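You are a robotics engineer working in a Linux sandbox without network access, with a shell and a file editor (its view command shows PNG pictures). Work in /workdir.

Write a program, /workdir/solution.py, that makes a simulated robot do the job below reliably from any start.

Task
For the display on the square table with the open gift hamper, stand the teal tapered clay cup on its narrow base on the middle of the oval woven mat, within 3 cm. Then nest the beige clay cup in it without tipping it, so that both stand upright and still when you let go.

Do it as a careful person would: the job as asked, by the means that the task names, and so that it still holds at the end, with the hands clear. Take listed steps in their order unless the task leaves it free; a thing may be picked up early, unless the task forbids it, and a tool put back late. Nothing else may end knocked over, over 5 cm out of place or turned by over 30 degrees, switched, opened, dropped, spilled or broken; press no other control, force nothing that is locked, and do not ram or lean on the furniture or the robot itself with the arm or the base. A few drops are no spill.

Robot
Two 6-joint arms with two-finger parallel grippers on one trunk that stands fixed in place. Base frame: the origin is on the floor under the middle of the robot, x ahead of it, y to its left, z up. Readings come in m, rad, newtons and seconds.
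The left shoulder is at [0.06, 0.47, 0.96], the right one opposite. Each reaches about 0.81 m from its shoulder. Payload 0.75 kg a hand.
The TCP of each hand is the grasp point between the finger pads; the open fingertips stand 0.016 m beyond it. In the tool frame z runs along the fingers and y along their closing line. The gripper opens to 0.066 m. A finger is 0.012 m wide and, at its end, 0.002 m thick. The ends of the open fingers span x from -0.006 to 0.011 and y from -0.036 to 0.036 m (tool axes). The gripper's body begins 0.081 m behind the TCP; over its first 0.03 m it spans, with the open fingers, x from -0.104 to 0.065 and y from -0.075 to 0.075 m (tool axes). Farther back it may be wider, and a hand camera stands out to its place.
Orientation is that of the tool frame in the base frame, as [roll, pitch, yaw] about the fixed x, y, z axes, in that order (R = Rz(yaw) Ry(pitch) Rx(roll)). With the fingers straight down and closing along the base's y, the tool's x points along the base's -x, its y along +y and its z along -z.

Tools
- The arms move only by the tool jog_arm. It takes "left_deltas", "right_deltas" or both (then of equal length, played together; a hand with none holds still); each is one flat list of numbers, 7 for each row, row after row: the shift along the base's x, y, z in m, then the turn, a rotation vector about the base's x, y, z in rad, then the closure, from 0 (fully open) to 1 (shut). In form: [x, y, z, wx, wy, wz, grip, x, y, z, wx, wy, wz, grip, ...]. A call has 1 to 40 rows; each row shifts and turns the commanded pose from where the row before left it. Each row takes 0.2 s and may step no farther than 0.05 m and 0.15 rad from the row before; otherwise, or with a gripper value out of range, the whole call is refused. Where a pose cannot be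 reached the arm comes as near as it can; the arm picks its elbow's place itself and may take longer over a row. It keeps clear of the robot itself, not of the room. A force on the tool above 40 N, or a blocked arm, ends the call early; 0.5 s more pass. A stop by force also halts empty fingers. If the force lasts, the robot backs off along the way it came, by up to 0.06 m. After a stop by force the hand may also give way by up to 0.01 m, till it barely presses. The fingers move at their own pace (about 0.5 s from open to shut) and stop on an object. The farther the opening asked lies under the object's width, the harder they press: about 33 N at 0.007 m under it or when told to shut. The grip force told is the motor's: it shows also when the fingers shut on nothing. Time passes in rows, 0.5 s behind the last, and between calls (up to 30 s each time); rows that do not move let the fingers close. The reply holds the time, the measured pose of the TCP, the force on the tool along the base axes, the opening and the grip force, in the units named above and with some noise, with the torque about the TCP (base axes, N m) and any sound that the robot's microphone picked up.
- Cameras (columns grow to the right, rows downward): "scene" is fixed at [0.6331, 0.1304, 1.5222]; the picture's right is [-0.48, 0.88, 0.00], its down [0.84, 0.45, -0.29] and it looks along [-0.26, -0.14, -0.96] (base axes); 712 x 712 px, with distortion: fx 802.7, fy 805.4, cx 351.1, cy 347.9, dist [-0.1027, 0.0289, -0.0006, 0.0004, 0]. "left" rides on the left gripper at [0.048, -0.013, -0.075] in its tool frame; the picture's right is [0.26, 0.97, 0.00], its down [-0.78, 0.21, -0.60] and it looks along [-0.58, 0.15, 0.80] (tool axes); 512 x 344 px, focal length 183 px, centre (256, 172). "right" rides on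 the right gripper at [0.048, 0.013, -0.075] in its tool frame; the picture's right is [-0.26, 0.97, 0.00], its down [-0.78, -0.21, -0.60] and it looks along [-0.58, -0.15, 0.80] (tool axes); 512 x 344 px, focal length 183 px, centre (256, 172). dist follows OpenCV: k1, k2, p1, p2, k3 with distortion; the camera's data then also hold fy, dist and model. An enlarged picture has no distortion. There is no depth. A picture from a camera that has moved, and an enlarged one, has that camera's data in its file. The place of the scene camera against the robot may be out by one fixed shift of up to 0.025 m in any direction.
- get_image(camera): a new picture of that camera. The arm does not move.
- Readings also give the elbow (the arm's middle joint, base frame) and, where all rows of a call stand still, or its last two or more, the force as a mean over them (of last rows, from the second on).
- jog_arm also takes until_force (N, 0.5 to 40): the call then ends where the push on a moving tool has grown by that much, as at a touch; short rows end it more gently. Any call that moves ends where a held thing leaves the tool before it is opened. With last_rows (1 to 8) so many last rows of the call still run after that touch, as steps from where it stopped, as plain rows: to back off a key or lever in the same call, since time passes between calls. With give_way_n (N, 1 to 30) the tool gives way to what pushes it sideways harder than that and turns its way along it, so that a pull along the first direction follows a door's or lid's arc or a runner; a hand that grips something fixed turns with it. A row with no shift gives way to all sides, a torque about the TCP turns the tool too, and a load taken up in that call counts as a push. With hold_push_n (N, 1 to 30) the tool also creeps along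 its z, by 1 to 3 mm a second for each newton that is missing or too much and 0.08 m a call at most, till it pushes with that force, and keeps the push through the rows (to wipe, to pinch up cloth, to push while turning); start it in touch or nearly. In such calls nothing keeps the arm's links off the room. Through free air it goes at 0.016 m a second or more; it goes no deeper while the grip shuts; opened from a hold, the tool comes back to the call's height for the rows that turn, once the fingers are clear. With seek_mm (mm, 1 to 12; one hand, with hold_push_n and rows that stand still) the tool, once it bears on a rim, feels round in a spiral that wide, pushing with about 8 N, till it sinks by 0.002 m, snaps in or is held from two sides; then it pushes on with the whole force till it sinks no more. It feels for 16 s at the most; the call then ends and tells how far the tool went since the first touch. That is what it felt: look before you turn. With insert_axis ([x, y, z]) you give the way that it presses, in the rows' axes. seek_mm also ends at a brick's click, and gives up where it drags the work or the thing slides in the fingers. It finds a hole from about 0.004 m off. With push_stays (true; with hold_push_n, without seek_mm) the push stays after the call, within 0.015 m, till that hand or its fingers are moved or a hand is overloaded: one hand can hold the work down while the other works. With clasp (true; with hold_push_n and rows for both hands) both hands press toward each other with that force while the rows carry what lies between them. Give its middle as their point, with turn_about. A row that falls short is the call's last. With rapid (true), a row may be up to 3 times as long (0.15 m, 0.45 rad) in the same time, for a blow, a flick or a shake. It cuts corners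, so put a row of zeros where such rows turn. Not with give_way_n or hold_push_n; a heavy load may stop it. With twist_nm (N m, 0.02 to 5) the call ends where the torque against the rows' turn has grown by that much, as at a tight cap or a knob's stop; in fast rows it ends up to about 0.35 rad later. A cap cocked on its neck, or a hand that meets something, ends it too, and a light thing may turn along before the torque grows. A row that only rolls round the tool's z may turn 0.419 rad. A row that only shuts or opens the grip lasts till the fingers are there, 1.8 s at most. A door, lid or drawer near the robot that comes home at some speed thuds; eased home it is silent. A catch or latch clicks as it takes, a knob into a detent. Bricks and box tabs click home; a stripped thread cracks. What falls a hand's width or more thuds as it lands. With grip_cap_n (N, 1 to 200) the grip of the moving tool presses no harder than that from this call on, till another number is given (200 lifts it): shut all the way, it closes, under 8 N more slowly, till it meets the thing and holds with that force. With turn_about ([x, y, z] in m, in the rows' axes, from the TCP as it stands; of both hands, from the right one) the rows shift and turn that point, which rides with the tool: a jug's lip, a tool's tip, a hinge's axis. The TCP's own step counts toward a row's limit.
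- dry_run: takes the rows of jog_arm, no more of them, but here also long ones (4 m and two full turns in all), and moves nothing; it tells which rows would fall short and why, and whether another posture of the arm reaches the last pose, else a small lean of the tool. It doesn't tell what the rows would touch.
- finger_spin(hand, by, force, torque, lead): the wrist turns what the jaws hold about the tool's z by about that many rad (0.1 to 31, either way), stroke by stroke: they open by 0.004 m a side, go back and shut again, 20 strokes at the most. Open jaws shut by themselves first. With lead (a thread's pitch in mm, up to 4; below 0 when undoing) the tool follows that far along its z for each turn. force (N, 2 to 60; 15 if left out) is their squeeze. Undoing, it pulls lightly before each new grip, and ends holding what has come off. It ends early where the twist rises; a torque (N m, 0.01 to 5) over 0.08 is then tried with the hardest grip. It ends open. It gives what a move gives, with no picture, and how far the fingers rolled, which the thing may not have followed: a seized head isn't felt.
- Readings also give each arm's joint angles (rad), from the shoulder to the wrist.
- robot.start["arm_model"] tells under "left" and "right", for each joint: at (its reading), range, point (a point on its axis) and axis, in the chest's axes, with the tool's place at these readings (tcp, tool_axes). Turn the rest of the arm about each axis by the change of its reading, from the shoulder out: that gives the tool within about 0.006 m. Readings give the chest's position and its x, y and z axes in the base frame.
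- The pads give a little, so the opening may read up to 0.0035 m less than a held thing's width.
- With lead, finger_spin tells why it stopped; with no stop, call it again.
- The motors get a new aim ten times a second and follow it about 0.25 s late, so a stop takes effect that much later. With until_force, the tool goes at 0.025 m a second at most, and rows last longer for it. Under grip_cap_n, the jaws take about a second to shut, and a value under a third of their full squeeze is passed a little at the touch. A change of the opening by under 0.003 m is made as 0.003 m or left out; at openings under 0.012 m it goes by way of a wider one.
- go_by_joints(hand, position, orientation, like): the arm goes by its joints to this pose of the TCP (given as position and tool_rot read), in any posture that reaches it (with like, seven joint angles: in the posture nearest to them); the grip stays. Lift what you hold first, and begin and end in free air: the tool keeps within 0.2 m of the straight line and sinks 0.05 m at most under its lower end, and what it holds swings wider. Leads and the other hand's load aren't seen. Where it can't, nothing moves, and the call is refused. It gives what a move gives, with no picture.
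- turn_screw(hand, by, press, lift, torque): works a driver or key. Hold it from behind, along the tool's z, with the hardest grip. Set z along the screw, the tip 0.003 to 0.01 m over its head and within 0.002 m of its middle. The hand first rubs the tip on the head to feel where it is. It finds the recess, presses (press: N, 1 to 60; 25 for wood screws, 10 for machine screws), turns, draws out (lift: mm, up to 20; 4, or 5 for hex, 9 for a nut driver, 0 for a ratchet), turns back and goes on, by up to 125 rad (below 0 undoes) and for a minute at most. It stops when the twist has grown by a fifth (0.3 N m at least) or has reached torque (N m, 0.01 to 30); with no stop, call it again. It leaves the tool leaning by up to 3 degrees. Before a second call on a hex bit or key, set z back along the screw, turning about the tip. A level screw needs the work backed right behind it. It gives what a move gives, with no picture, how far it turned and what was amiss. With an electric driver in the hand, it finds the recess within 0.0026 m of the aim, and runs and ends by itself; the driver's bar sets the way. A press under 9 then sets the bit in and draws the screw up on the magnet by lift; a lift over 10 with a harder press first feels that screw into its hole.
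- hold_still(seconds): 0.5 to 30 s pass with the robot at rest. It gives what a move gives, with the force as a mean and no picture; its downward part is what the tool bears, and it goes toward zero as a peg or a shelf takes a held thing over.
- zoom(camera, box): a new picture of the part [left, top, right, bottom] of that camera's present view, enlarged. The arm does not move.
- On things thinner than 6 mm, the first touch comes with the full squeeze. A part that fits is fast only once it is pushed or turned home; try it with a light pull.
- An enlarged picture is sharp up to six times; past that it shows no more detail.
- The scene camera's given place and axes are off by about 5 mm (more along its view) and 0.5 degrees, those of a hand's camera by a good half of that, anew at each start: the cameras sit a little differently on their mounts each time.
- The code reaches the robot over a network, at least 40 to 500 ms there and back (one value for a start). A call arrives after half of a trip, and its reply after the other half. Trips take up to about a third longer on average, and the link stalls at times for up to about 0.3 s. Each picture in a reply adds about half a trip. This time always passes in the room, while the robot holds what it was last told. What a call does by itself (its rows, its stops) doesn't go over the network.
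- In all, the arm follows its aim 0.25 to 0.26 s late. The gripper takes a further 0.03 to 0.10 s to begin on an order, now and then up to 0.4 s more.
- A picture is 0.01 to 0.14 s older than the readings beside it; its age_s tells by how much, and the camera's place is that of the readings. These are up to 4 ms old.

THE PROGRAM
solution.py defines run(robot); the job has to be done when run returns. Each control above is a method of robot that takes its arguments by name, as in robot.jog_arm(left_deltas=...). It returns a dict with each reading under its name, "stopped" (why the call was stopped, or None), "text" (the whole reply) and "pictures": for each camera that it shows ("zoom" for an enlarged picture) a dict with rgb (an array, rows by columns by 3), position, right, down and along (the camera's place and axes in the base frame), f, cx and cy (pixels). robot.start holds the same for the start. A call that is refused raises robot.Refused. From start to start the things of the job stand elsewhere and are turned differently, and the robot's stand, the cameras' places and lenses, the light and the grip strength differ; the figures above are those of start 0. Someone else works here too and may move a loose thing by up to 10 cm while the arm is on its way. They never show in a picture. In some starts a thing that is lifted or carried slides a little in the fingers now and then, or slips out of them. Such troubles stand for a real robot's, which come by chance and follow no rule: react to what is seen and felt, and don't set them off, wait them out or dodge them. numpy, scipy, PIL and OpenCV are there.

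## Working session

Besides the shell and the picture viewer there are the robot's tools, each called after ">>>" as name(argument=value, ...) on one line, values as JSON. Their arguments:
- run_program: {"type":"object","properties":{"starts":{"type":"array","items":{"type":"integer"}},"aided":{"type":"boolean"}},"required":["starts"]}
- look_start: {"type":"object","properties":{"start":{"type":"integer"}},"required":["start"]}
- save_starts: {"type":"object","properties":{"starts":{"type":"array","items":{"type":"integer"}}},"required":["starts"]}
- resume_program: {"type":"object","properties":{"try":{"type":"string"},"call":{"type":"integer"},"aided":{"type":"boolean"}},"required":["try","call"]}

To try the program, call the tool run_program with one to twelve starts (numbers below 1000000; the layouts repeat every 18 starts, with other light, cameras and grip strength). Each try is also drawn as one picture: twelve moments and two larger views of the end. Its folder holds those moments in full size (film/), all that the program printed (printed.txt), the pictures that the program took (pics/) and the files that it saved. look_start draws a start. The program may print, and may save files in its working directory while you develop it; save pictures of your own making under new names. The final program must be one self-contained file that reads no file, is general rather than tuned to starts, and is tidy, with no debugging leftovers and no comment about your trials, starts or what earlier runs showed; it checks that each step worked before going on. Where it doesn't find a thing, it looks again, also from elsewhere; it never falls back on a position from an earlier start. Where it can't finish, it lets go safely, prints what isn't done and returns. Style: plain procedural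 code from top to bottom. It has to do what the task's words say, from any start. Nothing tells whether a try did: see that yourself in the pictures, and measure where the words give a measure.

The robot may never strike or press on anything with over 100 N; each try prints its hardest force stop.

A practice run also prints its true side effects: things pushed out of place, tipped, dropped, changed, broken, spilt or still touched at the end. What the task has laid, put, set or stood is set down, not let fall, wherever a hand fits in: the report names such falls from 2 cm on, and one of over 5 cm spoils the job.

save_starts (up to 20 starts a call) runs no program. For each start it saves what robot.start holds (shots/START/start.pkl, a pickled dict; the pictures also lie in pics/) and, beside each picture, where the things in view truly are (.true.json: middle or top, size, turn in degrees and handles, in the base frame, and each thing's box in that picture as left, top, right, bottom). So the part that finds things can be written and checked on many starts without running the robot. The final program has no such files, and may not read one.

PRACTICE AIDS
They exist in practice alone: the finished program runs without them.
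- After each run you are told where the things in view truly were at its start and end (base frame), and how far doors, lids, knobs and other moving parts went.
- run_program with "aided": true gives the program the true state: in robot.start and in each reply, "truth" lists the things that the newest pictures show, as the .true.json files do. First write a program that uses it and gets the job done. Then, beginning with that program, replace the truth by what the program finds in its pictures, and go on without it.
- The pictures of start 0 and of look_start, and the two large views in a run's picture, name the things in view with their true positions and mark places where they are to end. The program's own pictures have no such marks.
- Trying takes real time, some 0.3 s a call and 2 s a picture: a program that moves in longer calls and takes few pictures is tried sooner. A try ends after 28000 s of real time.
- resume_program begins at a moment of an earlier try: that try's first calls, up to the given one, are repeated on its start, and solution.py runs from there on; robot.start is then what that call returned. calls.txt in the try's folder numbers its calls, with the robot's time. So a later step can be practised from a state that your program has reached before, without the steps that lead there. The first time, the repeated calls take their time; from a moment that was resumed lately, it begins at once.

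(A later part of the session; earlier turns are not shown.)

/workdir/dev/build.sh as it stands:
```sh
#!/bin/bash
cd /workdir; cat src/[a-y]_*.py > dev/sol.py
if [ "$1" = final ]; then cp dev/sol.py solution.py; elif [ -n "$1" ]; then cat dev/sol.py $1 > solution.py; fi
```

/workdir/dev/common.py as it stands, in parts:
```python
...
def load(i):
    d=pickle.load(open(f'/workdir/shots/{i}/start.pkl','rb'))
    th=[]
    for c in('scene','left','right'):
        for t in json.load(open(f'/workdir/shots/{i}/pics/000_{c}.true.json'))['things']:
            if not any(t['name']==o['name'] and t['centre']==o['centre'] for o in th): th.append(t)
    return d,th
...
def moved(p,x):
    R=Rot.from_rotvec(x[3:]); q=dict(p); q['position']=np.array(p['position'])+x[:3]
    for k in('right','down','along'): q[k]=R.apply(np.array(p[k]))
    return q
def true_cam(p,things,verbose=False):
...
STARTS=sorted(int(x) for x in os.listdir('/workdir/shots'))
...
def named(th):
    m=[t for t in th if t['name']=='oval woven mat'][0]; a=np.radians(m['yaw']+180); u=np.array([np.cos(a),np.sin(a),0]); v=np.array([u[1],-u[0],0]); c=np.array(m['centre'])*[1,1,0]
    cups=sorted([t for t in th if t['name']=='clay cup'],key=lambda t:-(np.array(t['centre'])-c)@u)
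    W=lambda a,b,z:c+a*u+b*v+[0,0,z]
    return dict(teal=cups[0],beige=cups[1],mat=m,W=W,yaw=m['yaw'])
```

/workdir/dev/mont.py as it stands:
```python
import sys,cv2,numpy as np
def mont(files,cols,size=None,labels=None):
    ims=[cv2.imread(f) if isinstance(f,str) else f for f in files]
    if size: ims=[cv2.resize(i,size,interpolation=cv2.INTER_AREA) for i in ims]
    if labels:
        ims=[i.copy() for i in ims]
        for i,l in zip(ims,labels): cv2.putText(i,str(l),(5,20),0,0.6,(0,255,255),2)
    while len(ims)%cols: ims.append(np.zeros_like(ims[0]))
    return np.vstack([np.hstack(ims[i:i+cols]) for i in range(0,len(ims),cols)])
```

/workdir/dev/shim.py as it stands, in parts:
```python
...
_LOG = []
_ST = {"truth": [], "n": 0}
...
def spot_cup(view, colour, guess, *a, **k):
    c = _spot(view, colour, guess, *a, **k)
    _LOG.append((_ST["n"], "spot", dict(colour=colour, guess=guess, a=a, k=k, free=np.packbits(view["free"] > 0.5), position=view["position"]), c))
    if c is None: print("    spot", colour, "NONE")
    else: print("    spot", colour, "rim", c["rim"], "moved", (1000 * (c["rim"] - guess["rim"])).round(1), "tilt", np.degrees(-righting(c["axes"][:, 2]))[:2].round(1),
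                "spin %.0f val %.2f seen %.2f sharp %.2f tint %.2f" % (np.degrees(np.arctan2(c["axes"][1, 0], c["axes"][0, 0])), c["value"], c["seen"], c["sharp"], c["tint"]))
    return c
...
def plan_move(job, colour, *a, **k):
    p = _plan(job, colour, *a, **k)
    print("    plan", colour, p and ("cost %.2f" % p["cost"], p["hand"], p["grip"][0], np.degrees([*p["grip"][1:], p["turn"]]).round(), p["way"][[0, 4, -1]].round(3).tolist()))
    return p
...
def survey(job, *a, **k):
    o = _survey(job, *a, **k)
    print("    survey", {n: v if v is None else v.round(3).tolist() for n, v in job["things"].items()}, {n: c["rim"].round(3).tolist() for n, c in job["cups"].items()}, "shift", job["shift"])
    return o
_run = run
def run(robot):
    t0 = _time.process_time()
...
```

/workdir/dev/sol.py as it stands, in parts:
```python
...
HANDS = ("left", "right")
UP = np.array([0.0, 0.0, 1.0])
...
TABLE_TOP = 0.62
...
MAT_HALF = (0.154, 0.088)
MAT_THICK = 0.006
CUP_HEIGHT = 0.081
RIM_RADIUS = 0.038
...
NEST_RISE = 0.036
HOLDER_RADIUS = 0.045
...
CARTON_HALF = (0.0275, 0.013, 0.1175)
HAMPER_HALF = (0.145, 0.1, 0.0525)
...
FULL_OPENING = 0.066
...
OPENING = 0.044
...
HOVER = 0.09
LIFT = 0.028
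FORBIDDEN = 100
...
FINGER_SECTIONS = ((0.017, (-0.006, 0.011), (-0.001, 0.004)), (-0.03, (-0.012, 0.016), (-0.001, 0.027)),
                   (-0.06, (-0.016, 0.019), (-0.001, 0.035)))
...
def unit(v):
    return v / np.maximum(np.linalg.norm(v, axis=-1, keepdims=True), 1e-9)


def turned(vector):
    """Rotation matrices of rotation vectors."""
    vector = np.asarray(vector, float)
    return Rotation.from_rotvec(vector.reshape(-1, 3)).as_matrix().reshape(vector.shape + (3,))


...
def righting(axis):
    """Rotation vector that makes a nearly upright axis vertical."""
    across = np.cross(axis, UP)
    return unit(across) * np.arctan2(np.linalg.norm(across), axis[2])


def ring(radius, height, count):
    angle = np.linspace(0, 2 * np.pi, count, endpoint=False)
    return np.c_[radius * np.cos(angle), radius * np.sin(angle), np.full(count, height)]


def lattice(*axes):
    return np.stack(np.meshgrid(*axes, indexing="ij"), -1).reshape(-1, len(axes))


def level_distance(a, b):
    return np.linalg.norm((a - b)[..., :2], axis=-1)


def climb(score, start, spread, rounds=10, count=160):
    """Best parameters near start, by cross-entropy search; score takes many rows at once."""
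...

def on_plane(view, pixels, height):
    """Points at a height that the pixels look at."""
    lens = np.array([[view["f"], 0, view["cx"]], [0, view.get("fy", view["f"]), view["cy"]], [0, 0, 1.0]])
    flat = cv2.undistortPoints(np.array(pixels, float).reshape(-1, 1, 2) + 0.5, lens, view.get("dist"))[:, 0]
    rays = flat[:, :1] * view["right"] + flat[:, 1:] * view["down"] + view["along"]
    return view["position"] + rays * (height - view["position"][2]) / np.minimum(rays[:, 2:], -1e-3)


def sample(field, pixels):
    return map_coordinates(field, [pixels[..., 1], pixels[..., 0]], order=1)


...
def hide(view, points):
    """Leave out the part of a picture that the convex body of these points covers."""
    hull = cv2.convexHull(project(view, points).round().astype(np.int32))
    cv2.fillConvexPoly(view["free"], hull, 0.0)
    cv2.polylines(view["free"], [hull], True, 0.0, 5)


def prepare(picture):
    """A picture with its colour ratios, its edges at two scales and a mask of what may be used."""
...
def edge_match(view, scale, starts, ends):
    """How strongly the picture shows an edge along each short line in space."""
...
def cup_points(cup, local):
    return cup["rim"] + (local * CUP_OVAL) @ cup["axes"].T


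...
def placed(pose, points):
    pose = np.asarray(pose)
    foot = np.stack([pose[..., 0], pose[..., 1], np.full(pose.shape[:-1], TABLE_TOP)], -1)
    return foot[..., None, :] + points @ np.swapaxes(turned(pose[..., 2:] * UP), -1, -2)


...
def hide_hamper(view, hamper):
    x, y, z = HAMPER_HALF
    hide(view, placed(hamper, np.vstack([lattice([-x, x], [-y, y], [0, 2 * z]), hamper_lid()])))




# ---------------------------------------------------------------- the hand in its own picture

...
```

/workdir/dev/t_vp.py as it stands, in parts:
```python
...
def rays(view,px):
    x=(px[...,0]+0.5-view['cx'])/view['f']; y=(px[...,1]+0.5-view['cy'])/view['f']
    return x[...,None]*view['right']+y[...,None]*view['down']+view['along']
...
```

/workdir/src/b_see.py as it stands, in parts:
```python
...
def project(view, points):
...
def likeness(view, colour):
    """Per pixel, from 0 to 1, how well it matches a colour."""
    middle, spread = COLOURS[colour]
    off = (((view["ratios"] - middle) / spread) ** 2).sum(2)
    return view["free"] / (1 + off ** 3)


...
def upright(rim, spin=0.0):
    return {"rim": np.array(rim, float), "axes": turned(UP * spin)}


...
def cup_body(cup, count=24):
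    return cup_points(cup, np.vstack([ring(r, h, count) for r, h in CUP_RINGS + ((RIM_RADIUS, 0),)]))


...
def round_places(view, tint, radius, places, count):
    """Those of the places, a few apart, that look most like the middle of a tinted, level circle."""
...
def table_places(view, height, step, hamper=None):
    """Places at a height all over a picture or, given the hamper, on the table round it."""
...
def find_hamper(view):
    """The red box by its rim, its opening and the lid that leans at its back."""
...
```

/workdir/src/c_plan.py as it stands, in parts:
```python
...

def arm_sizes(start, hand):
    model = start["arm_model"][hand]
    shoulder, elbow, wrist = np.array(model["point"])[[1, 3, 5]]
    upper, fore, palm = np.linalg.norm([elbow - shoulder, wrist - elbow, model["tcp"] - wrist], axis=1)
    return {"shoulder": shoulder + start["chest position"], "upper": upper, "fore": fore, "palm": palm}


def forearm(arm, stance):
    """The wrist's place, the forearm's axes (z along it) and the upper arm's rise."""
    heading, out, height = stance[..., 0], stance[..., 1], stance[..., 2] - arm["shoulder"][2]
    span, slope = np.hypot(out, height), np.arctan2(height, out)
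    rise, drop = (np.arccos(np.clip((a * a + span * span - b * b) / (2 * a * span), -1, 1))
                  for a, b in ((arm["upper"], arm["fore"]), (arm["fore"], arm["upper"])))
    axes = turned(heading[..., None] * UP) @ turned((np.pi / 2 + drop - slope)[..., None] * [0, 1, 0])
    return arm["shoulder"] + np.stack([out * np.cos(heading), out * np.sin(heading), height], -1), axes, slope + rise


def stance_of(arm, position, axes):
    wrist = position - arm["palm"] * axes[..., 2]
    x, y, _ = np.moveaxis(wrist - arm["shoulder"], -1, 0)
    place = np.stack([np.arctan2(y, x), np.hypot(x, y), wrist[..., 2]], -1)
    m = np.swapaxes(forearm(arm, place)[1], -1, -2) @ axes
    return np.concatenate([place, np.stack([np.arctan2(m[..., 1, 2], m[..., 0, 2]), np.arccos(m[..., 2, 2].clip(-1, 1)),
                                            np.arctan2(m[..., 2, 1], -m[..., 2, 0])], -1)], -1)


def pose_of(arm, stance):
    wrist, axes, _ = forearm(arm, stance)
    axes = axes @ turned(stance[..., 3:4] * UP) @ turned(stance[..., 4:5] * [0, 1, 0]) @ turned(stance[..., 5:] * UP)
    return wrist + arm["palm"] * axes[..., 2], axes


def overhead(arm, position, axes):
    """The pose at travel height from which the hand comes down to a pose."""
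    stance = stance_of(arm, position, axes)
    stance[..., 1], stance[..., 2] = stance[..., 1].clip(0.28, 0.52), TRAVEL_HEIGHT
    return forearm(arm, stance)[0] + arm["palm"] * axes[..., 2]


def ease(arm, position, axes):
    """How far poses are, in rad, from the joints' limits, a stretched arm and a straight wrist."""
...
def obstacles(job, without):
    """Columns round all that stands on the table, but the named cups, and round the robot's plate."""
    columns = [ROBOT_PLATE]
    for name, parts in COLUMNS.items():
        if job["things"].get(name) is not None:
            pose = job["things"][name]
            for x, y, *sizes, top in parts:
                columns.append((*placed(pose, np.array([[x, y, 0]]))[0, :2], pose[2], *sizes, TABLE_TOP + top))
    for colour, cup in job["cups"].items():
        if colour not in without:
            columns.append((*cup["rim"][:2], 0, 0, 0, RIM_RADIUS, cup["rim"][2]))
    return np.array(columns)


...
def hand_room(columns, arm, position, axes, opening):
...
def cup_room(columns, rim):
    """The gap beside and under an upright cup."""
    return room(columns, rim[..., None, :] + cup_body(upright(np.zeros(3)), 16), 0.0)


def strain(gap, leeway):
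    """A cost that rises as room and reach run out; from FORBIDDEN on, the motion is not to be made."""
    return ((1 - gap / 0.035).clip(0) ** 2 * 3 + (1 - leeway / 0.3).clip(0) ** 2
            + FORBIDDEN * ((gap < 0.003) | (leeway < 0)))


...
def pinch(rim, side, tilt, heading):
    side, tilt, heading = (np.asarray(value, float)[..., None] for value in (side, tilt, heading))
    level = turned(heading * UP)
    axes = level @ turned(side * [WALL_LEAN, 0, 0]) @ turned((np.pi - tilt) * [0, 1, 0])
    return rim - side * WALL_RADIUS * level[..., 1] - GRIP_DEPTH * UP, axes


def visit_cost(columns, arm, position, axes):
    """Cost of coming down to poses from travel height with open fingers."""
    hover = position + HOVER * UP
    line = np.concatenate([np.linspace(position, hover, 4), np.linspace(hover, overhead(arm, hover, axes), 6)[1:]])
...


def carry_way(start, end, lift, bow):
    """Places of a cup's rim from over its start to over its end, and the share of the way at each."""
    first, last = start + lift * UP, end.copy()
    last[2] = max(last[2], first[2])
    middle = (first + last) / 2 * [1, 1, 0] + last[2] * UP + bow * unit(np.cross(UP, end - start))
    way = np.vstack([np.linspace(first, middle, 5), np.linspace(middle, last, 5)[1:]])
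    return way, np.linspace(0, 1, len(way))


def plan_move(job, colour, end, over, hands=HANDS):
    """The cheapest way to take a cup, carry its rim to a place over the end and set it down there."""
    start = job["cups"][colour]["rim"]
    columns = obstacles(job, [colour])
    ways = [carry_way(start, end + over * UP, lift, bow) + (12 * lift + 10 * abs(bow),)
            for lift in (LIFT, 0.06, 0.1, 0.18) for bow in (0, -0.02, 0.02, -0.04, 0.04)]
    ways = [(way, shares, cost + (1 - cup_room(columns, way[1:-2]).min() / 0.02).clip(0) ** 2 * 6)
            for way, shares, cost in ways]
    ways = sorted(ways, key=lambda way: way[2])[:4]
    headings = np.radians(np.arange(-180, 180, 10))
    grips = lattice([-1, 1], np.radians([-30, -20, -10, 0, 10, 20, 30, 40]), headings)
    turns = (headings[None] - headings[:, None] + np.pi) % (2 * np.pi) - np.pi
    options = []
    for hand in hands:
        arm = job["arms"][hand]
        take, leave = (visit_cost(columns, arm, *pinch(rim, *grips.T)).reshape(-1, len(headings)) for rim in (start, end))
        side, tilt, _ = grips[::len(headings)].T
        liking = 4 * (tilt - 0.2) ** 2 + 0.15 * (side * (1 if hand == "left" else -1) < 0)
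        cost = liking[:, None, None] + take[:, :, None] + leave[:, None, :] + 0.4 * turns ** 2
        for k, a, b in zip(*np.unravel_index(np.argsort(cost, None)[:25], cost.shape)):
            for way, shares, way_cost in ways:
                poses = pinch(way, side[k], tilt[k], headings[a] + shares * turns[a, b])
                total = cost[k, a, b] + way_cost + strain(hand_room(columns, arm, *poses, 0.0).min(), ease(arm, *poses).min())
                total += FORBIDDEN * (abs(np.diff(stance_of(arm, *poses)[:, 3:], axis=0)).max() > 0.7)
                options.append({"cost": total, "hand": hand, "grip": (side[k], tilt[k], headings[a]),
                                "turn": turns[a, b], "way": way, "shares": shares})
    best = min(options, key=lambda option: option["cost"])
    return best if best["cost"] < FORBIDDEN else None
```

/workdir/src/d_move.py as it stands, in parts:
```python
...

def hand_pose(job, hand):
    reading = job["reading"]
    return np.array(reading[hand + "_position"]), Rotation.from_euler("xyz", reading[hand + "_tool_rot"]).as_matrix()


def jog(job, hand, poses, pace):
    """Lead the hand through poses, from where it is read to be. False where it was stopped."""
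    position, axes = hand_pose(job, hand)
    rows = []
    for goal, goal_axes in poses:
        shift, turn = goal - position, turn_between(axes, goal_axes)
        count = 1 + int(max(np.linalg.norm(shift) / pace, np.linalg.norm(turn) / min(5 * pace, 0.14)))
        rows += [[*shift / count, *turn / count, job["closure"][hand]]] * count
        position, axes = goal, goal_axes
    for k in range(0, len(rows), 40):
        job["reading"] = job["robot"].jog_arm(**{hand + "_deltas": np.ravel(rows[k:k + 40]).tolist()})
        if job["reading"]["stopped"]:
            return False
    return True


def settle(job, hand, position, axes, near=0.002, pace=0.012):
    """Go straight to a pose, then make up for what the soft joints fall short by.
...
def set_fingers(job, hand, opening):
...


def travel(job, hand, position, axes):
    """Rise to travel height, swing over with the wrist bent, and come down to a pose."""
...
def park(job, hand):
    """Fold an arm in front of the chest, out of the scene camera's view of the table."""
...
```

```bash
cd /workdir; python - <<'EOF'
s=open('/workdir/src/b_see.py').read()
a=s.index('def on_plane'); b=s.index('def sample')
s=s[:a]+'''def rays(view, pixels):
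    lens = np.array([[view["f"], 0, view["cx"]], [0, view.get("fy", view["f"]), view["cy"]], [0, 0, 1.0]])
    flat = cv2.undistortPoints(np.array(pixels, float).reshape(-1, 1, 2) + 0.5, lens, view.get("dist"))[:, 0]
    return flat[:, :1] * view["right"] + flat[:, 1:] * view["down"] + view["along"]


def on_plane(view, pixels, height):
    """Points at a height that the pixels look at."""
    ways = rays(view, pixels)
    return view["position"] + ways * (height - view["position"][2]) / np.minimum(ways[:, 2:], -1e-3)


'''+s[b:]
a=s.index('# ---------------------------------------------------------------- the hand in its own picture')
s=s[:a]+'''# ---------------------------------------------------------------- where a hand truly is
# The readings are off by some degrees and up to a few cm from the scene camera's map. The straight
# lines of the room give the hand camera's turn, and the outlines of the mapped things its place.

def hide_fingers(view, position, axes, opening):
    for side in (-1, 1):
        corners = np.vstack([lattice(x, side * (opening / 2 + np.array(y)), [z]) for z, x, y in FINGER_SECTIONS])
        hide(view, position + corners @ axes.T)
    view["free"][-36:] = 0
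    view["free"][[0, -1]] = view["free"][:, [0, -1]] = 0


def straight_lines(view):
    """Of each straight edge: the normal of its plane through the camera, its way in that plane, its length."""
    grey = (16 * np.sqrt(np.asarray(view["rgb"], np.float32)).mean(2)).clip(0, 255).astype(np.uint8)
    found = cv2.createLineSegmentDetector().detect(grey)[0]
    ends = np.zeros((0, 2, 2)) if found is None else found.reshape(-1, 2, 2)
    length = np.linalg.norm(ends[:, 1] - ends[:, 0], axis=1)
    keep = (length > 12) & (sample(view["free"], np.linspace(ends[:, 0], ends[:, 1], 5)).mean(0) > 0.7)
    first, last = (rays(view, np.vstack([ends[keep, k], [0, 0]]))[:-1] for k in (0, 1))
    normal = unit(np.cross(first, last))
    return normal, np.cross(normal, unit(first + last)), length[keep]


def line_support(lines, directions, width):
    """How much of the straight edges runs along one of some directions in space."""
    normal, way, length = lines
    off = np.arctan2(abs(directions @ normal.T), abs(directions @ way.T)).min(-2)
    return (np.sqrt(length) / (1 + (off / (width * (0.004 + 0.35 / length))) ** 2) ** 2).sum(-1)


def find_room_turn(view, mat):
    """The direction of the table's edges and the walls, which the mat lies along."""
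    turns = mat[2] + np.arange(-0.15, 0.15, 0.003)
    sides = np.swapaxes(turned(turns[:, None] * UP), 1, 2)[:, :2]
    return turns[np.argmax(line_support(straight_lines(view), sides, 2.0))]


def find_turn_error(view, turns, doubt):
    """The rotation vector that puts a camera right, by the vertical lines and those along the turns."""
    lines = straight_lines(view)
    directions = np.vstack([UP] + [turned(turn * UP).T[:2] for turn in turns])

    def score(x, width):
        return line_support(lines, directions @ turned(x), width) - ((x / doubt) ** 2).sum(1)

    tries = lattice(*[np.linspace(-2 * doubt, 2 * doubt, 17)] * 3)
    value = np.concatenate([score(part, 1.5) for part in np.array_split(tries, 8)])
    return climb(lambda x: score(x, 1.0), tries[np.argmax(value)], np.full(3, 0.01), 8, 80)


def box_lines(view, pose, half):
    """Points along those edges of a box on the table that face a camera."""
    eye = (view["position"] - placed(pose, UP[None] * half[2])[0]) @ turned(pose[2] * UP)
    lines = []
    for axis in range(3):
        for signs in lattice([-1, 1], [-1, 1]):
            corner = np.insert(signs, axis, 0) * half
            if np.any(np.delete(eye / np.where(corner, corner, 1), axis) > 1):
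                reach = np.eye(3)[axis] * half[axis]
                line = np.linspace(corner - reach, corner + reach, 2 + int(2 * half[axis] / 0.012))
                lines.append(placed(pose, line + UP * half[2]))
    return lines


def find_place_error(view, things, cups, doubt):
    """The shift that puts a camera right, by the outlines of the mapped things."""
    loops = [cup_points(cup, ring(RIM_RADIUS, 0, 24)) for cup in cups]
    loops += [placed(things[name], loop) for name, loop in (("holder", ring(HOLDER_RADIUS, 0.015, 24)),
                                                           ("mat", ring(1, 1, 56) * [*MAT_HALF, MAT_THICK]))]
    lines = [np.vstack([loop, loop[:1]]) for loop in loops]
    lines += box_lines(view, things["hamper"], np.array(HAMPER_HALF)) + box_lines(view, things["carton"], np.array(CARTON_HALF))
    starts, ends = np.vstack([line[:-1] for line in lines]), np.vstack([line[1:] for line in lines])
    ahead = (starts - view["position"]) @ view["along"] > 0.04
    starts, ends = starts[ahead], ends[ahead]

    def score(x):
        return edge_match(view, 0, starts - x[:, None], ends - x[:, None]).sum(1) - ((x / doubt) ** 2).sum(1)

    tries = lattice(*[np.arange(-2 * d, 2 * d + 1e-6, step) for d, step in zip(doubt, (0.004, 0.004, 0.006))])
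    value = np.concatenate([score(part) for part in np.array_split(tries, 1 + len(tries) // 500)])
    return climb(score, tries[np.argmax(value)], np.full(3, 0.002), 5, 80), tries, value
'''
open('/workdir/src/b_see.py','w').write(s)
EOF
dev/build.sh
cat > dev/t_reg.py <<'EOF'
from common import *
import sol as S, time
np.set_printoptions(suppress=True,linewidth=200,precision=1)
M=pickle.load(open('maps.pkl','rb')); ims=[]; E=[]
for i in STARTS:
    d,th=load(i); N=named(th); y=np.radians(N['yaw']); T,C=M[i]; W=N['W']
    if any(v is None for v in T.values()): continue
    sv=S.prepare(d['pictures']['scene']); S.hide_hamper(sv,T['hamper']); room=S.find_room_turn(sv,T['mat'])
    print(i,'room %.1f'%((np.degrees(room-y)+45)%90-45),end='; ')
    for h in S.HANDS:
        p=d['pictures'][h]; things=json.load(open(f'/workdir/shots/{i}/pics/000_{h}.true.json'))['things']
        try: x,e,n=true_cam(p,things)
        except Exception: continue
        if n<5 or e>1: continue
        tp=moved(p,x); P=np.array(d[h+'_position'])
        v=S.prepare(p); S.hide_fingers(v,P,Rot.from_euler('xyz',d[h+'_tool_rot']).as_matrix(),0.066)
        t0=time.time(); r,val=S.find_turn_error(v,[room,T['hamper'][2]],0.06)
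        v=moved(v,np.r_[P+S.turned(r)@(v['position']-P)-v['position'],r])
        (o,oval),tries,vals=S.find_place_error(v,T,C.values(),np.array([.025,.025,.012])); v['position']=v['position']+o
        second=vals[np.linalg.norm(tries-o,axis=1)>0.015].max()
        B=lambda q:np.array([q['right'],q['down'],q['along']])
        errs=[1000*B(tp).T@(B(v)@(a-v['position'])-B(tp)@(b-tp['position'])) for a,b in((np.r_[T['mat'][:2],.62],W(0,0,.62)),(np.r_[T['carton'][:2],.855],W(-.093,.247,.855)))]
        E.append(np.r_[np.degrees(r-x[3:]),errs[0],errs[1]])
        print(h,'turn',E[-1][:3],'%.0f'%val,'off',o*1000,'%.0f/%.0f'%(oval,second),'err',*[q.round() for q in errs],'%.1fs'%(time.time()-t0),end='; ')
    print()
E=np.array(E); print(len(E),np.sqrt((E**2).mean(0)),np.abs(E).max(0))
EOF
cd dev; OMP_NUM_THREADS=1 python t_reg.py
```

```text
0 room 0.0; right turn [ 0.3  0.  -0.3] 168 off [-2.1 -8.8  4.8] 201/160 err [ 5.  4. -2.] [ 3. -1. -0.] 0.4s; 
1 room 0.2; right turn [-0.1  0.   0.2] 186 off [-1.9 -9.5  4.6] 198/155 err [ 5.  2. -0.] [ 0. -2. -0.] 0.4s; 
2 room 0.7; right turn [0.2 0.3 0.5] 190 off [-21.1  -3.7   2.7] 188/153 err [ 4.  2. -2.] [ 2. -1. -1.] 0.4s; 
3 room -0.4; right turn [ 0.3  0.3 -0.6] 217 off [-14.9  10.4   9.3] 141/109 err [ 2.  1. -2.] [-18.  56.  -1.] 0.3s; 
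5 room 0.6; right turn [-0.   0.1  0.6] 138 off [ -7.2 -12.3  -0.8] 164/138 err [ 5.  1. -2.] [ 0. -1. -1.] 0.4s; 
6 room 0.0; left turn [-0.1  0.8 -0.1] 178 off [10.3 -8.1  7.9] 261/179 err [ 1. -3. -5.] [ 1. -1. -2.] 0.4s; 
7 room 0.1; right turn [0.  0.1 0.1] 178 off [  6.4 -11.5   3.7] 183/131 err [ 4.  3. -4.] [ 5. -2. -3.] 0.4s; 
9 room 0.2; right turn [-0.6 -0.5  0.1] 148 off [-13.5  -1.1   0.5] 173/142 err [ 3.  4. -0.] [ 6. -4. -4.] 0.4s; 
10 room 0.3; left turn [-0.4  0.3  0.2] 204 off [  8.3   2.3 -10.3] 150/100 err [-3. -1.  6.] [-5.  2.  5.] 0.4s; right turn [-0.3  0.   0.4] 215 off [ 3.9  0.9 -1.9] 189/155 err [ 1. -1.  2.] [-2.  1.  0.] 0.4s; 
11 room -0.1; right turn [-0.1  0.5 -0.1] 212 off [-14.5  -1.    8. ] 195/138 err [ 2.  3. -2.] [ 0. -2. -2.] 0.4s; 
12 room 0.3; right turn [0.2 0.4 0.7] 159 off [  9.8 -23.    4.2] 132/103 err [ 2.  2. -1.] [-8. 11.  0.] 0.4s; 
13 room 1.1; 
14 room 0.5; right turn [ 0.1 -0.   0.8] 149 off [-6.2  3.5  8.2] 196/169 err [ 5.  1. -1.] [-2. -1. -0.] 0.4s; 
16 room 0.4; left turn [-0.3 -1.   0.5] 230 off [ 9.3  8.  -0.5] 152/103 err [2. 0. 3.] [ 3.  1. -1.] 0.3s; right turn [0.4 0.6 0.4] 219 off [11.7 10.5 -2.2] 199/156 err [ 2. -1. -0.] [-3.  2.  3.] 0.4s; 
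17 room -0.0; right turn [ 0.4  1.1 -0.5] 179 off [6.3 5.5 5.8] 197/169 err [ 3.  1. -3.] [-3. -1.  0.] 0.4s; 
18 room -0.4; right turn [-0.1  0.1 -0.7] 183 off [ 3.3 17.4 -3.1] 207/173 err [2. 2. 2.] [-0.  0.  1.] 0.4s; 
19 room -0.2; right turn [-0.6  0.1  0.3] 169 off [-7.8 -3.9 -3. ] 173/138 err [6. 4. 3.] [-2. -1.  0.] 0.4s; 
20 room 0.8; left turn [-0.5  0.1  1. ] 208 off [-12.9   1.   -1.9] 127/81 err [ 1. -1.  2.] [-0. -5. -0.] 0.4s; right turn [0.3 0.2 1.1] 192 off [-15.    6.4   9. ] 185/158 err [ 2. -0. -3.] [ 0. -2. -1.] 0.4s; 
22 room -0.3; left turn [-0.6  1.8 -1.9] 193 off [-11.5   4.7   1.4] 107/87 err [-3. -4.  3.] [-0. -3.  4.] 0.3s; right turn [ 0.4  1.4 -0.6] 145 off [-12.9  -6.8   5.3] 185/170 err [ 0. -2. -4.] [-1.  1.  1.] 0.4s; 
23 room 0.5; right turn [0.  0.4 0.7] 127 off [  6.6 -14.4   7.3] 171/128 err [ 5.  1. -1.] [-0. -2. -0.] 0.4s; 
25 room 0.3; 
26 room 0.3; right turn [0.5 0.4 0.5] 143 off [-20.4   0.1  -4.4] 185/140 err [-2. -3. -1.] [-2.  3.  2.] 0.4s; 
27 room 0.5; right turn [0.3 0.8 0.4] 154 off [ 9.2 -0.6  5.2] 187/129 err [ 3.  4. -6.] [ 2. -1. -3.] 0.4s; 
28 room -0.5; right turn [ 0.4  0.7 -0.6] 247 off [ 8.2 -4.7 -3.2] 190/135 err [ 5.  6. -6.] [ 2. -2. -3.] 0.4s; 
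29 room -0.6; left turn [ 0.2 -0.  -0.1] 221 off [ 1.7 -6.2 -5. ] 126/95 err [-0.  4.  2.] [-0. -2.  3.] 0.4s; right turn [-0.5  0.6 -0.2] 128 off [ 2.9 -3.7 -6.1] 173/152 err [ 4.  4. -2.] [ 1. -4. -3.] 0.4s; 
30 room 0.3; left turn [0.  0.4 0.7] 236 off [ 10.5 -17.9   0.2] 143/113 err [3. 3. 4.] [-2.  1.  5.] 0.4s; 
31 room -0.1; right turn [-0.   0.1 -0.3] 152 off [ -8.7 -20.8   5.8] 174/137 err [ 2. -1. -1.] [ 1.  0. -1.] 0.4s; 
32 room -0.4; right turn [-0.2  0.4 -0.6] 170 off [-17.5  -6.8  -1.5] 168/135 err [ 3.  1. -2.] [ 0. -1. -2.] 0.4s; 
33 room 0.3; right turn [0.5 0.5 0.2] 171 off [-4.   0.3  5.3] 189/164 err [ 2.  1. -1.] [-2. -0.  1.] 0.4s; 
34 room 0.2; right turn [ 0.2  0.3 -0.2] 223 off [-10.2 -11.4   5.6] 202/147 err [ 2.  2. -3.] [ 2. -1. -2.] 0.4s; 
35 room -0.4; right turn [-0.6 -0.2 -0.6] 185 off [-3.1 17.   3. ] 219/180 err [2. 1. 1.] [ 3. -3. -2.] 0.4s; 
36 room 0.7; left turn [-0.7  0.3  0.5] 225 off [16.8 14.7  3.3] 150/108 err [ 1. -1. -1.] [-1. -6. -3.] 0.4s; right turn [0.4 0.4 0.7] 181 off [17.2  9.4 11.1] 197/145 err [ 2.  1. -2.] [-1.  0.  0.] 0.4s; 
37 room -0.7; right turn [-0.3 -2.6  0.9] 127 off [ 2.4 -9.  -2. ] 142/123 err [9. 6. 2.] [ 9. -4. -4.] 0.4s; 
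38 room 6.0; right turn [0.9 0.5 6.2] 161 off [-15.8 -31.1   9.4] 87/78 err [30. 11. -9.] [ 3. -3. -5.] 0.4s; 
41 room -0.3; right turn [-0.  -0.2  0.1] 134 off [-1.4  3.2  7. ] 163/126 err [4. 3. 1.] [-1. -0.  1.] 0.4s; 
42 room 0.5; left turn [0.  0.3 0.5] 182 off [ 0.5 -3.5  2.3] 189/127 err [ 2.  2. -2.] [-0. -1. -1.] 0.4s; 
43 room -0.2; right turn [-0.2  0.4 -0.3] 148 off [17.3  1.6  1.2] 188/157 err [ 5.  2. -0.] [-1. -2.  0.] 0.4s; 
44 room 0.6; left turn [-0.4  0.3  0.4] 237 off [18.7 -1.9  4.5] 126/92 err [ 4.  4. -3.] [ 0. -6. -4.] 0.4s; right turn [0.1 0.4 0.3] 166 off [21.4 -2.9  8.9] 175/159 err [ 5.  5. -4.] [ 1. -2. -2.] 0.4s; 
45 room -0.3; right turn [ 0.4  0.6 -0.5] 157 off [-8.8 12.  -0.6] 168/122 err [-2. -3.  0.] [-5.  3.  3.] 0.4s; 
46 room -0.2; right turn [ 0.2  0.6 -0.1] 247 off [ -5.8 -13.6  -0.7] 193/147 err [ 3.  2. -2.] [-2. -0. -0.] 0.4s; 
47 room 0.3; right turn [0.6 0.8 0.4] 193 off [  2.8 -19.9  -1.1] 184/153 err [ 5.  2. -6.] [-0. -0. -2.] 0.4s; 
48 room 0.4; left turn [0.1 0.3 0.9] 231 off [ -4.8 -23.7   0.7] 137/106 err [ 2. -1.  1.] [-5. -2.  2.] 0.4s; right turn [0.1 0.3 0.2] 155 off [  5.2 -27.2   0.6] 171/142 err [ 1. -1.  1.] [-2. -0.  2.] 0.4s; 
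49 room -0.2; right turn [ 0.4 -0.1 -0.4] 144 off [7.2 4.8 4.8] 186/169 err [ 3.  2. -3.] [ 2. -1. -1.] 0.4s; 
50 room 0.2; right turn [0.5 0.2 0.2] 163 off [ -0.6 -25.2   7.1] 188/143 err [ 1. -0. -3.] [ 1.  0. -1.] 0.4s; 
51 room 0.3; right turn [0.3 0.6 0.4] 176 off [ -9.5 -19.3  -1.3] 186/141 err [ 2.  1. -0.] [-2.  0.  2.] 0.4s; 
52 room 0.1; right turn [-0.   0.3 -0.2] 232 off [-7.8 15.7 11.3] 180/140 err [ 4.  3. -3.] [ 2. -2. -2.] 0.5s; 
53 room -0.1; right turn [-0.4 -0.3 -0.2] 142 off [-8.3  0.8  5. ] 209/167 err [1. 1. 5.] [-0. -2.  2.] 0.4s; 
57 room -0.5; 
60 room 0.0; left turn [0.  0.2 0.1] 140 off [12.6  5.3  6.7] 186/138 err [-0. -2.  0.] [-0.  0.  1.] 0.3s; 
75 room 0.4; right turn [-0.9 -0.   0.4] 261 off [-4.8  4.2  5. ] 242/167 err [ 3. -0. -1.] [-2. -6. -5.] 0.4s; 
78 room -0.2; left turn [-0.2  1.3 -0. ] 112 off [-10.   -0.6   2.7] 193/158 err [ 2. -2.  1.] [-6. -2.  5.] 0.4s; 
56 [0.4 0.6 1.  5.2 3.  2.9 3.7 7.9 2.5] [ 0.9  2.6  6.2 30.  10.8  8.8 18.5 55.6  5.4]
```

```bash
cd /workdir; python - <<'EOF'
s=open('/workdir/src/b_see.py').read()
s=s.replace("    return climb(score, tries[np.argmax(value)], np.full(3, 0.002), 5, 80), tries, value","    return climb(score, tries[np.argmax(value)], np.full(3, 0.002), 5, 80)")
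s=s.replace("""    return turns[np.argmax(line_support(straight_lines(view), sides, 2.0))]""","""    return turns[np.argmax(line_support(straight_lines(view), sides, 2.0) * (1 - 20 * (turns - mat[2]) ** 2))]""")
open('/workdir/src/b_see.py','w').write(s)

s=open('/workdir/src/c_plan.py').read()
s=s.replace('''    return {"shoulder": shoulder + start["chest position"], "upper": upper, "fore": fore, "palm": palm}
''','''    position, axes = read_pose(start, hand)
    camera = start["pictures"][hand]
    mount = np.array([camera["position"] - position, camera["right"], camera["down"], camera["along"]]) @ axes
    return {"shoulder": shoulder + start["chest position"], "upper": upper, "fore": fore, "palm": palm,
            "mount": mount, "shift": np.zeros(3), "skew": np.eye(3), "closure": 0.0}
''')
s=s.replace('''def arm_sizes(start, hand):
''','''def read_pose(reading, hand):
    return np.array(reading[hand + "_position"]), Rotation.from_euler("xyz", reading[hand + "_tool_rot"]).as_matrix()


def describe_arm(start, hand):
    """An arm's sizes and its camera's mount; shift and skew take its readings to the map."""
''')
s=s.replace('''    return arm["shoulder"] + np.stack([out * np.cos(heading), out * np.sin(heading), height], -1), axes, slope + rise
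''','''    reach = np.stack([out * np.cos(heading), out * np.sin(heading), height], -1)
    return arm["shoulder"] + arm["shift"] + reach, axes, slope + rise
''')
s=s.replace('''    wrist = position - arm["palm"] * axes[..., 2]
''','''    axes = arm["skew"].T @ axes
    wrist = position - arm["shift"] - arm["palm"] * axes[..., 2]
''')
s=s.replace('''    return wrist + arm["palm"] * axes[..., 2], axes
''','''    return wrist + arm["palm"] * axes[..., 2], arm["skew"] @ axes
''')
s=s.replace('''    return forearm(arm, stance)[0] + arm["palm"] * axes[..., 2]
''','''    return forearm(arm, stance)[0] + arm["palm"] * axes[..., 2] @ arm["skew"]
''')
a=s.index('def carry_way')
s=s[:a]+'''def carry_way(start, end, lift, bow):
    """Places of a cup's rim from over its start to the end, bowed to one side."""
    first, last = start + lift * UP, end + max(start[2] + lift - end[2], 0) * UP
    middle = np.r_[(first + last)[:2] / 2, last[2]] + bow * unit(np.cross(UP, end - start))
    return np.vstack([np.linspace(first, middle, 5), np.linspace(middle, last, 5)[1:]])


def plan_move(job, colour, end, over):
    """The cheapest way to take a cup, carry its rim to some way over the end and set it down there."""
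    start = job["cups"][colour]["rim"]
    columns = obstacles(job, [start])
    beside = obstacles(job, [start, end]), obstacles(job, [start, end])
    ways = [(carry_way(start, end + over * UP, lift, bow), 12 * lift + 10 * abs(bow))
            for lift in (LIFT, 0.06, 0.1, 0.18) for bow in (0, -0.02, 0.02, -0.04, 0.04)]
    ways = [(way, cost + 6 * (1 - cup_room(columns, way[1:-2]).min() / 0.02).clip(0) ** 2) for way, cost in ways]
    ways = sorted(ways, key=lambda way: way[1])[:4]
    headings = np.radians(np.arange(-180, 180, 10))
    grips = lattice([-1, 1], np.radians([-30, -20, -10, 0, 10, 20, 30, 40]), headings)
    turns = (headings[None] - headings[:, None] + np.pi) % (2 * np.pi) - np.pi
    options = []
    for hand, arm in job["arms"].items():
        take, leave = (visit_cost(obstacles(job, [start, rim]), arm, *pinch(rim, *grips.T)).reshape(-1, len(headings))
                       for rim in (start, end))
        side, tilt, _ = grips[::len(headings)].T
        liking = 4 * (tilt - 0.2) ** 2 + 0.15 * (side * arm["mount"][0, 1] > 0)
        cost = liking[:, None, None] + take[:, :, None] + leave[:, None, :] + 0.4 * turns ** 2
        for k, a, b in zip(*np.unravel_index(np.argsort(cost, None)[:25], cost.shape)):
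            for way, way_cost in ways:
                along = headings[a] + np.linspace(0, turns[a, b], len(way))
                poses = pinch(way, side[k], tilt[k], along)
                total = cost[k, a, b] + way_cost + strain(hand_room(columns, arm, *poses, 0.0).min(), ease(arm, *poses).min())
                total += FORBIDDEN * (abs(np.diff(stance_of(arm, *poses)[:, 3:], axis=0)).max() > 0.7)
                options.append({"cost": total, "hand": hand, "grip": (side[k], tilt[k], headings[a]),
                                "way": way, "headings": along, "end": end})
    best = min(options, key=lambda option: option["cost"])
    return best if best["cost"] < FORBIDDEN else None
'''.replace('''    beside = obstacles(job, [start, end]), obstacles(job, [start, end])
''','')
s=s.replace('''but the named cups, and round''','''but for cups at the given places, and round''')
s=s.replace('''    for colour, cup in job["cups"].items():
        if colour not in without:
''','''    for cup in job["cups"].values():
        if level_distance(cup["rim"], np.array(without)).min() > 0.03:
''')
open('/workdir/src/c_plan.py','w').write(s)

s=open('/workdir/src/d_move.py').read()
a=s.index('def hand_pose'); b=s.index('def jog')
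s=s[:a]+'''def hand_pose(job, hand):
    position, axes = read_pose(job["reading"], hand)
    return position + job["arms"][hand]["shift"], job["arms"][hand]["skew"] @ axes


'''+s[b:]
s=s.replace('job["closure"][hand]','job["arms"][hand]["closure"]')
open('/workdir/src/d_move.py','w').write(s)
EOF
cat > src/e_job.py <<'EOF'


# ---------------------------------------------------------------- looking

def scene_view(job, around=None):
    """The scene camera's picture, or its enlargement round a place."""
    if around is None:
        return prepare(job["robot"].get_image(camera="scene")["pictures"]["scene"])
    scene = job["scene"]
    half = 0.075 * scene["f"] / np.linalg.norm(around - scene["position"])
    middle = project(scene, around).clip(half, np.array(scene["free"].shape[::-1]) - half)
    box = np.r_[middle - half, middle + half].round().astype(int).tolist()
    picture = job["robot"].zoom(camera="scene", box=box)["pictures"]["zoom"]
    scale = 240 / picture["rgb"].shape[1]
    rgb = cv2.resize(picture["rgb"], None, fx=scale, fy=scale, interpolation=cv2.INTER_AREA)
    return prepare(dict(picture, rgb=rgb, **{key: picture[key] * scale for key in ("f", "fy", "cx", "cy") if key in picture}))


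def place_camera(job, hand, view):
    position, axes = hand_pose(job, hand)
    place, view["right"], view["down"], view["along"] = job["arms"][hand]["mount"] @ axes.T
    view["position"] = position + place


def look(job, hand, turn_doubt=0.02, place_doubt=None, hold=None):
    """A picture of a hand's camera; the hand's skew and, given a doubt, its shift are put right by it."""
    arm, things = job["arms"][hand], job["things"]
    view = prepare(job["robot"].get_image(camera=hand)["pictures"][hand])
    place_camera(job, hand, view)
    hide_fingers(view, *hand_pose(job, hand), job["reading"][hand + "_grip_width"])
    around = dict(view, free=view["free"].copy())
    if hold:
        hide(around, cup_body(in_room(hold, *hand_pose(job, hand))))
    plain = dict(around, free=around["free"].copy())
    hide(plain, placed(things["mat"], ring(1, 0, 24) * [*MAT_HALF, 0]))
    turn, support = find_turn_error(plain, (job["room"], things["hamper"][2]), turn_doubt)
    if support > 30:
        arm["skew"] = turned(turn) @ arm["skew"]
    if place_doubt:
        place_camera(job, hand, around)
        shift, match = find_place_error(around, things, job["cups"].values(), place_doubt * np.array([1, 1, 0.5]))
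        if match > 30:
            arm["shift"] = arm["shift"] + shift
    place_camera(job, hand, view)
    return view


def survey(job):
    """Map the table from the scene camera."""
    view = job["scene"] = scene_view(job)
    things = job["things"]
    hamper = things["hamper"] = find_hamper(view)
    hide_hamper(view, hamper)
    for name, find in (("mat", find_mat), ("carton", find_carton), ("holder", find_holder)):
        things[name] = find(view, hamper)
    job["room"] = find_room_turn(view, things["mat"])
    job["cups"] = {}
    for colour in ("teal", "beige"):
        places = table_places(view, TABLE_TOP + CUP_HEIGHT, 0.003, hamper)
        (place, value), = round_places(view, likeness(view, colour), RIM_RADIUS - 0.001, places, 1)
        cup = spot_cup(scene_view(job, place), colour, upright(place), 0.01, 0.02, 2.0, 0.001)
        if cup:
            job["cups"][colour] = upright(cup["rim"], np.arctan2(cup["axes"][1, 0], cup["axes"][0, 0]))


# ---------------------------------------------------------------- handling a cup
# A hold is a cup in the tool's axes.

def in_hand(cup, position, axes):
    return {"rim": (cup["rim"] - position) @ axes, "axes": axes.T @ cup["axes"]}


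def in_room(hold, position, axes):
    return {"rim": position + axes @ hold["rim"], "axes": axes @ hold["axes"]}


def bearing(hold, rim, axes):
    """The pose nearest to some axes at which the held cup is upright with its rim at a place."""
    axes = turned(righting(axes @ hold["axes"][:, 2])) @ axes
    return rim - axes @ hold["rim"], axes


def approach(job, colour, end, over):
    """Plan, go over the cup and find out where the hand truly is; then plan again with that."""
    for _ in range(2):
        plan = plan_move(job, colour, end, over)
        if plan is None:
            return None
        hand = plan["hand"]
        position, axes = pinch(job["cups"][colour]["rim"], *plan["grip"])
        job["arms"][hand]["closure"] = 1 - OPENING / FULL_OPENING
        if not (park(job, HANDS[hand == "left"]) and travel(job, hand, overhead(job["arms"][hand], position, axes), axes)):
            return None
        look(job, hand, 0.06, 0.025)
    return plan


def take(job, colour, plan):
    """Come down on a cup in stages and pinch its wall. None where it isn't, or doesn't stay, as mapped."""
    hand, cup = plan["hand"], job["cups"][colour]
    for height, place_doubt, leeway in ((HOVER, 0.01, 0.018), (0.035, None, 0.01), (0.004, None, 0.007)):
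        position, axes = pinch(cup["rim"], *plan["grip"])
        if not settle(job, hand, position + height * UP, axes, 0.002 + 0.06 * height, 0.012 + 0.2 * height):
            return None
        view = look(job, hand, 0.025, place_doubt)
        seen = spot_cup(view, colour, cup, leeway, 0.012, 1.0, 0.012 if place_doubt else 0.006)
        if seen is None or level_distance(seen["rim"], cup["rim"]) > leeway:
            return None
        cup = dict(seen, axes=turned(righting(seen["axes"][:, 2])) @ seen["axes"])
    if not settle(job, hand, *pinch(cup["rim"], *plan["grip"])):
        return None
    set_fingers(job, hand, 0.0)
    plan["way"][:3] += np.linspace(1, 0, 3, endpoint=False)[:, None] * (cup["rim"] - job["cups"][colour]["rim"])
    del job["cups"][colour]
    return check_hold(job, hand, colour, in_hand(cup, *hand_pose(job, hand)))[0]


def check_hold(job, hand, colour, hold, place_doubt=None):
    """How the cup now sits in the fingers, or None where it doesn't; and the picture round it."""
    view = look(job, hand, 0.03, place_doubt, hold)
    pose = hand_pose(job, hand)
    cup = spot_cup(view, colour, in_room(hold, *pose), 0.008, 0.08, 0.1, 0.009)
    if cup is None or job["reading"][hand + "_grip_width"] < 0.001:
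        return None, view
    hide(view, cup_body(cup))
    return in_hand(cup, *pose), view


def carry(job, colour, plan, hold):
    """Lift the cup and take it along the planned way, in stretches that make up for the arm's sag."""
    hand, (side, tilt, _) = plan["hand"], plan["grip"]
    turns = pinch(plan["way"], side, tilt, plan["headings"])[1]
    for first, last in ((0, 1), (1, 5), (5, 9)):
        poses = [bearing(hold, rim, axes) for rim, axes in zip(plan["way"][first:last], turns[first:last])]
        if not (jog(job, hand, poses, 0.02) and settle(job, hand, *poses[-1], 0.005)):
            return None
        hold, _ = check_hold(job, hand, colour, hold, 0.008 if last == 9 else None)
        if hold is None:
            return None
    return hold


def let_go(job, hand):
    """Open the fingers round the wall and rise straight out of the cup."""
    position, axes = hand_pose(job, hand)
    set_fingers(job, hand, 0.03)
    settle(job, hand, position + 0.05 * UP, axes, 0.012, 0.015)
    set_fingers(job, hand, OPENING)


def stand(job, colour, plan, hold):
    hand = plan["hand"]
    position, axes = bearing(hold, plan["end"], hand_pose(job, hand)[1])
    if not settle(job, hand, position + 0.008 * UP, axes, 0.003):
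        return False
    jog(job, hand, [(position - 0.004 * UP, axes)], 0.005)
    let_go(job, hand)
    return True


def nest(job, colour, plan, hold):
    hand, teal = plan["hand"], job["cups"]["teal"]
    for rise in (0.095, 0.075, 0.055):
        hold, view = check_hold(job, hand, colour, hold)
        seen = spot_cup(view, "teal", teal, 0.018 if rise > 0.09 else 0.006, 0.012, 1.0, 0.009)
        teal = seen or teal
        position, axes = bearing(hold, teal["rim"] + rise * UP, hand_pose(job, hand)[1])
        settle(job, hand, position, axes)
    for rise in (0.05, 0.045, 0.04, 0.036):
        look(job, hand)
        jog(job, hand, [bearing(hold, teal["rim"] + rise * UP, axes)], 0.005)
    look(job, hand)
    let_go(job, hand)
    spot_cup(look(job, hand), "beige", dict(in_room(hold, position, axes), rim=teal["rim"] + 0.04 * UP), 0.012)


def begin(robot):
    return {"robot": robot, "reading": robot.start, "things": {}, "cups": {},
            "arms": {hand: describe_arm(robot.start, hand) for hand in HANDS}}


def run(robot):
    job = begin(robot)
    for _ in range(6):
        for hand in HANDS:
            park(job, hand)
        survey(job)
        if len(job["cups"]) < 2:
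            return
        middle = np.r_[job["things"]["mat"][:2], TABLE_TOP + MAT_THICK + CUP_HEIGHT]
        if level_distance(job["cups"]["teal"]["rim"], middle) > 0.018:
            colour, end, over, finish = "teal", middle, 0.022, stand
        else:
            job["cups"]["teal"]["rim"][2] = middle[2]
            colour, end, over, finish = "beige", job["cups"]["teal"]["rim"] + NEST_RISE * UP, CUP_HEIGHT - NEST_RISE + 0.02, nest
        plan = approach(job, colour, end, over)
        hold = plan and take(job, colour, plan)
        hold = hold and carry(job, colour, plan, hold)
        if hold:
            finish(job, colour, plan, hold)
            if colour == "beige":
                park(job, plan["hand"])
                scene_view(job)
                return
        elif plan:
            look(job, plan["hand"])
            let_go(job, plan["hand"])
EOF
python - <<'EOF'
s=open('/workdir/dev/shim.py').read()
s=s.replace('''np.degrees([*p["grip"][1:], p["turn"]]).round()''','''np.degrees([*p["grip"][1:], p["headings"][-1]]).round()''')
s=s.replace(''', "shift", job["shift"])''',''', "room %.1f" % np.degrees(job.get("room", 0)))''')
s=s.replace('''_run = run
''','''_fte, _fpe, _look = find_turn_error, find_place_error, look
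def find_turn_error(view, *a):
    r = _fte(view, *a); _ST["note"] = "turn %s (%.0f)" % (np.degrees(r[0]).round(1), r[1]); return r
def find_place_error(view, *a):
    r = _fpe(view, *a); _ST["note"] += " place %s (%.0f)" % ((1000 * r[0]).round(), r[1]); return r
def look(job, hand, *a, **k):
    v = _look(job, hand, *a, **k); arm = job["arms"][hand]
    print("    look", _ST["note"], "=> skew", np.degrees(Rotation.from_matrix(arm["skew"]).as_rotvec()).round(1), "shift", (1000 * arm["shift"]).round())
    _LOG.append((_ST["n"], "look", dict(hand=hand, a=a, k=k), dict(cam={q: v[q] for q in ("position", "right", "down", "along")}, pose=hand_pose(job, hand), width=job["reading"][hand + "_grip_width"], things=dict(job["things"]), cups=dict(job["cups"]), room=job["room"])))
    return v
_run = run
''')
open('/workdir/dev/shim.py','w').write(s)
EOF
dev/build.sh dev/shim.py; python -c "import solution"
```

```text
(no output)
```

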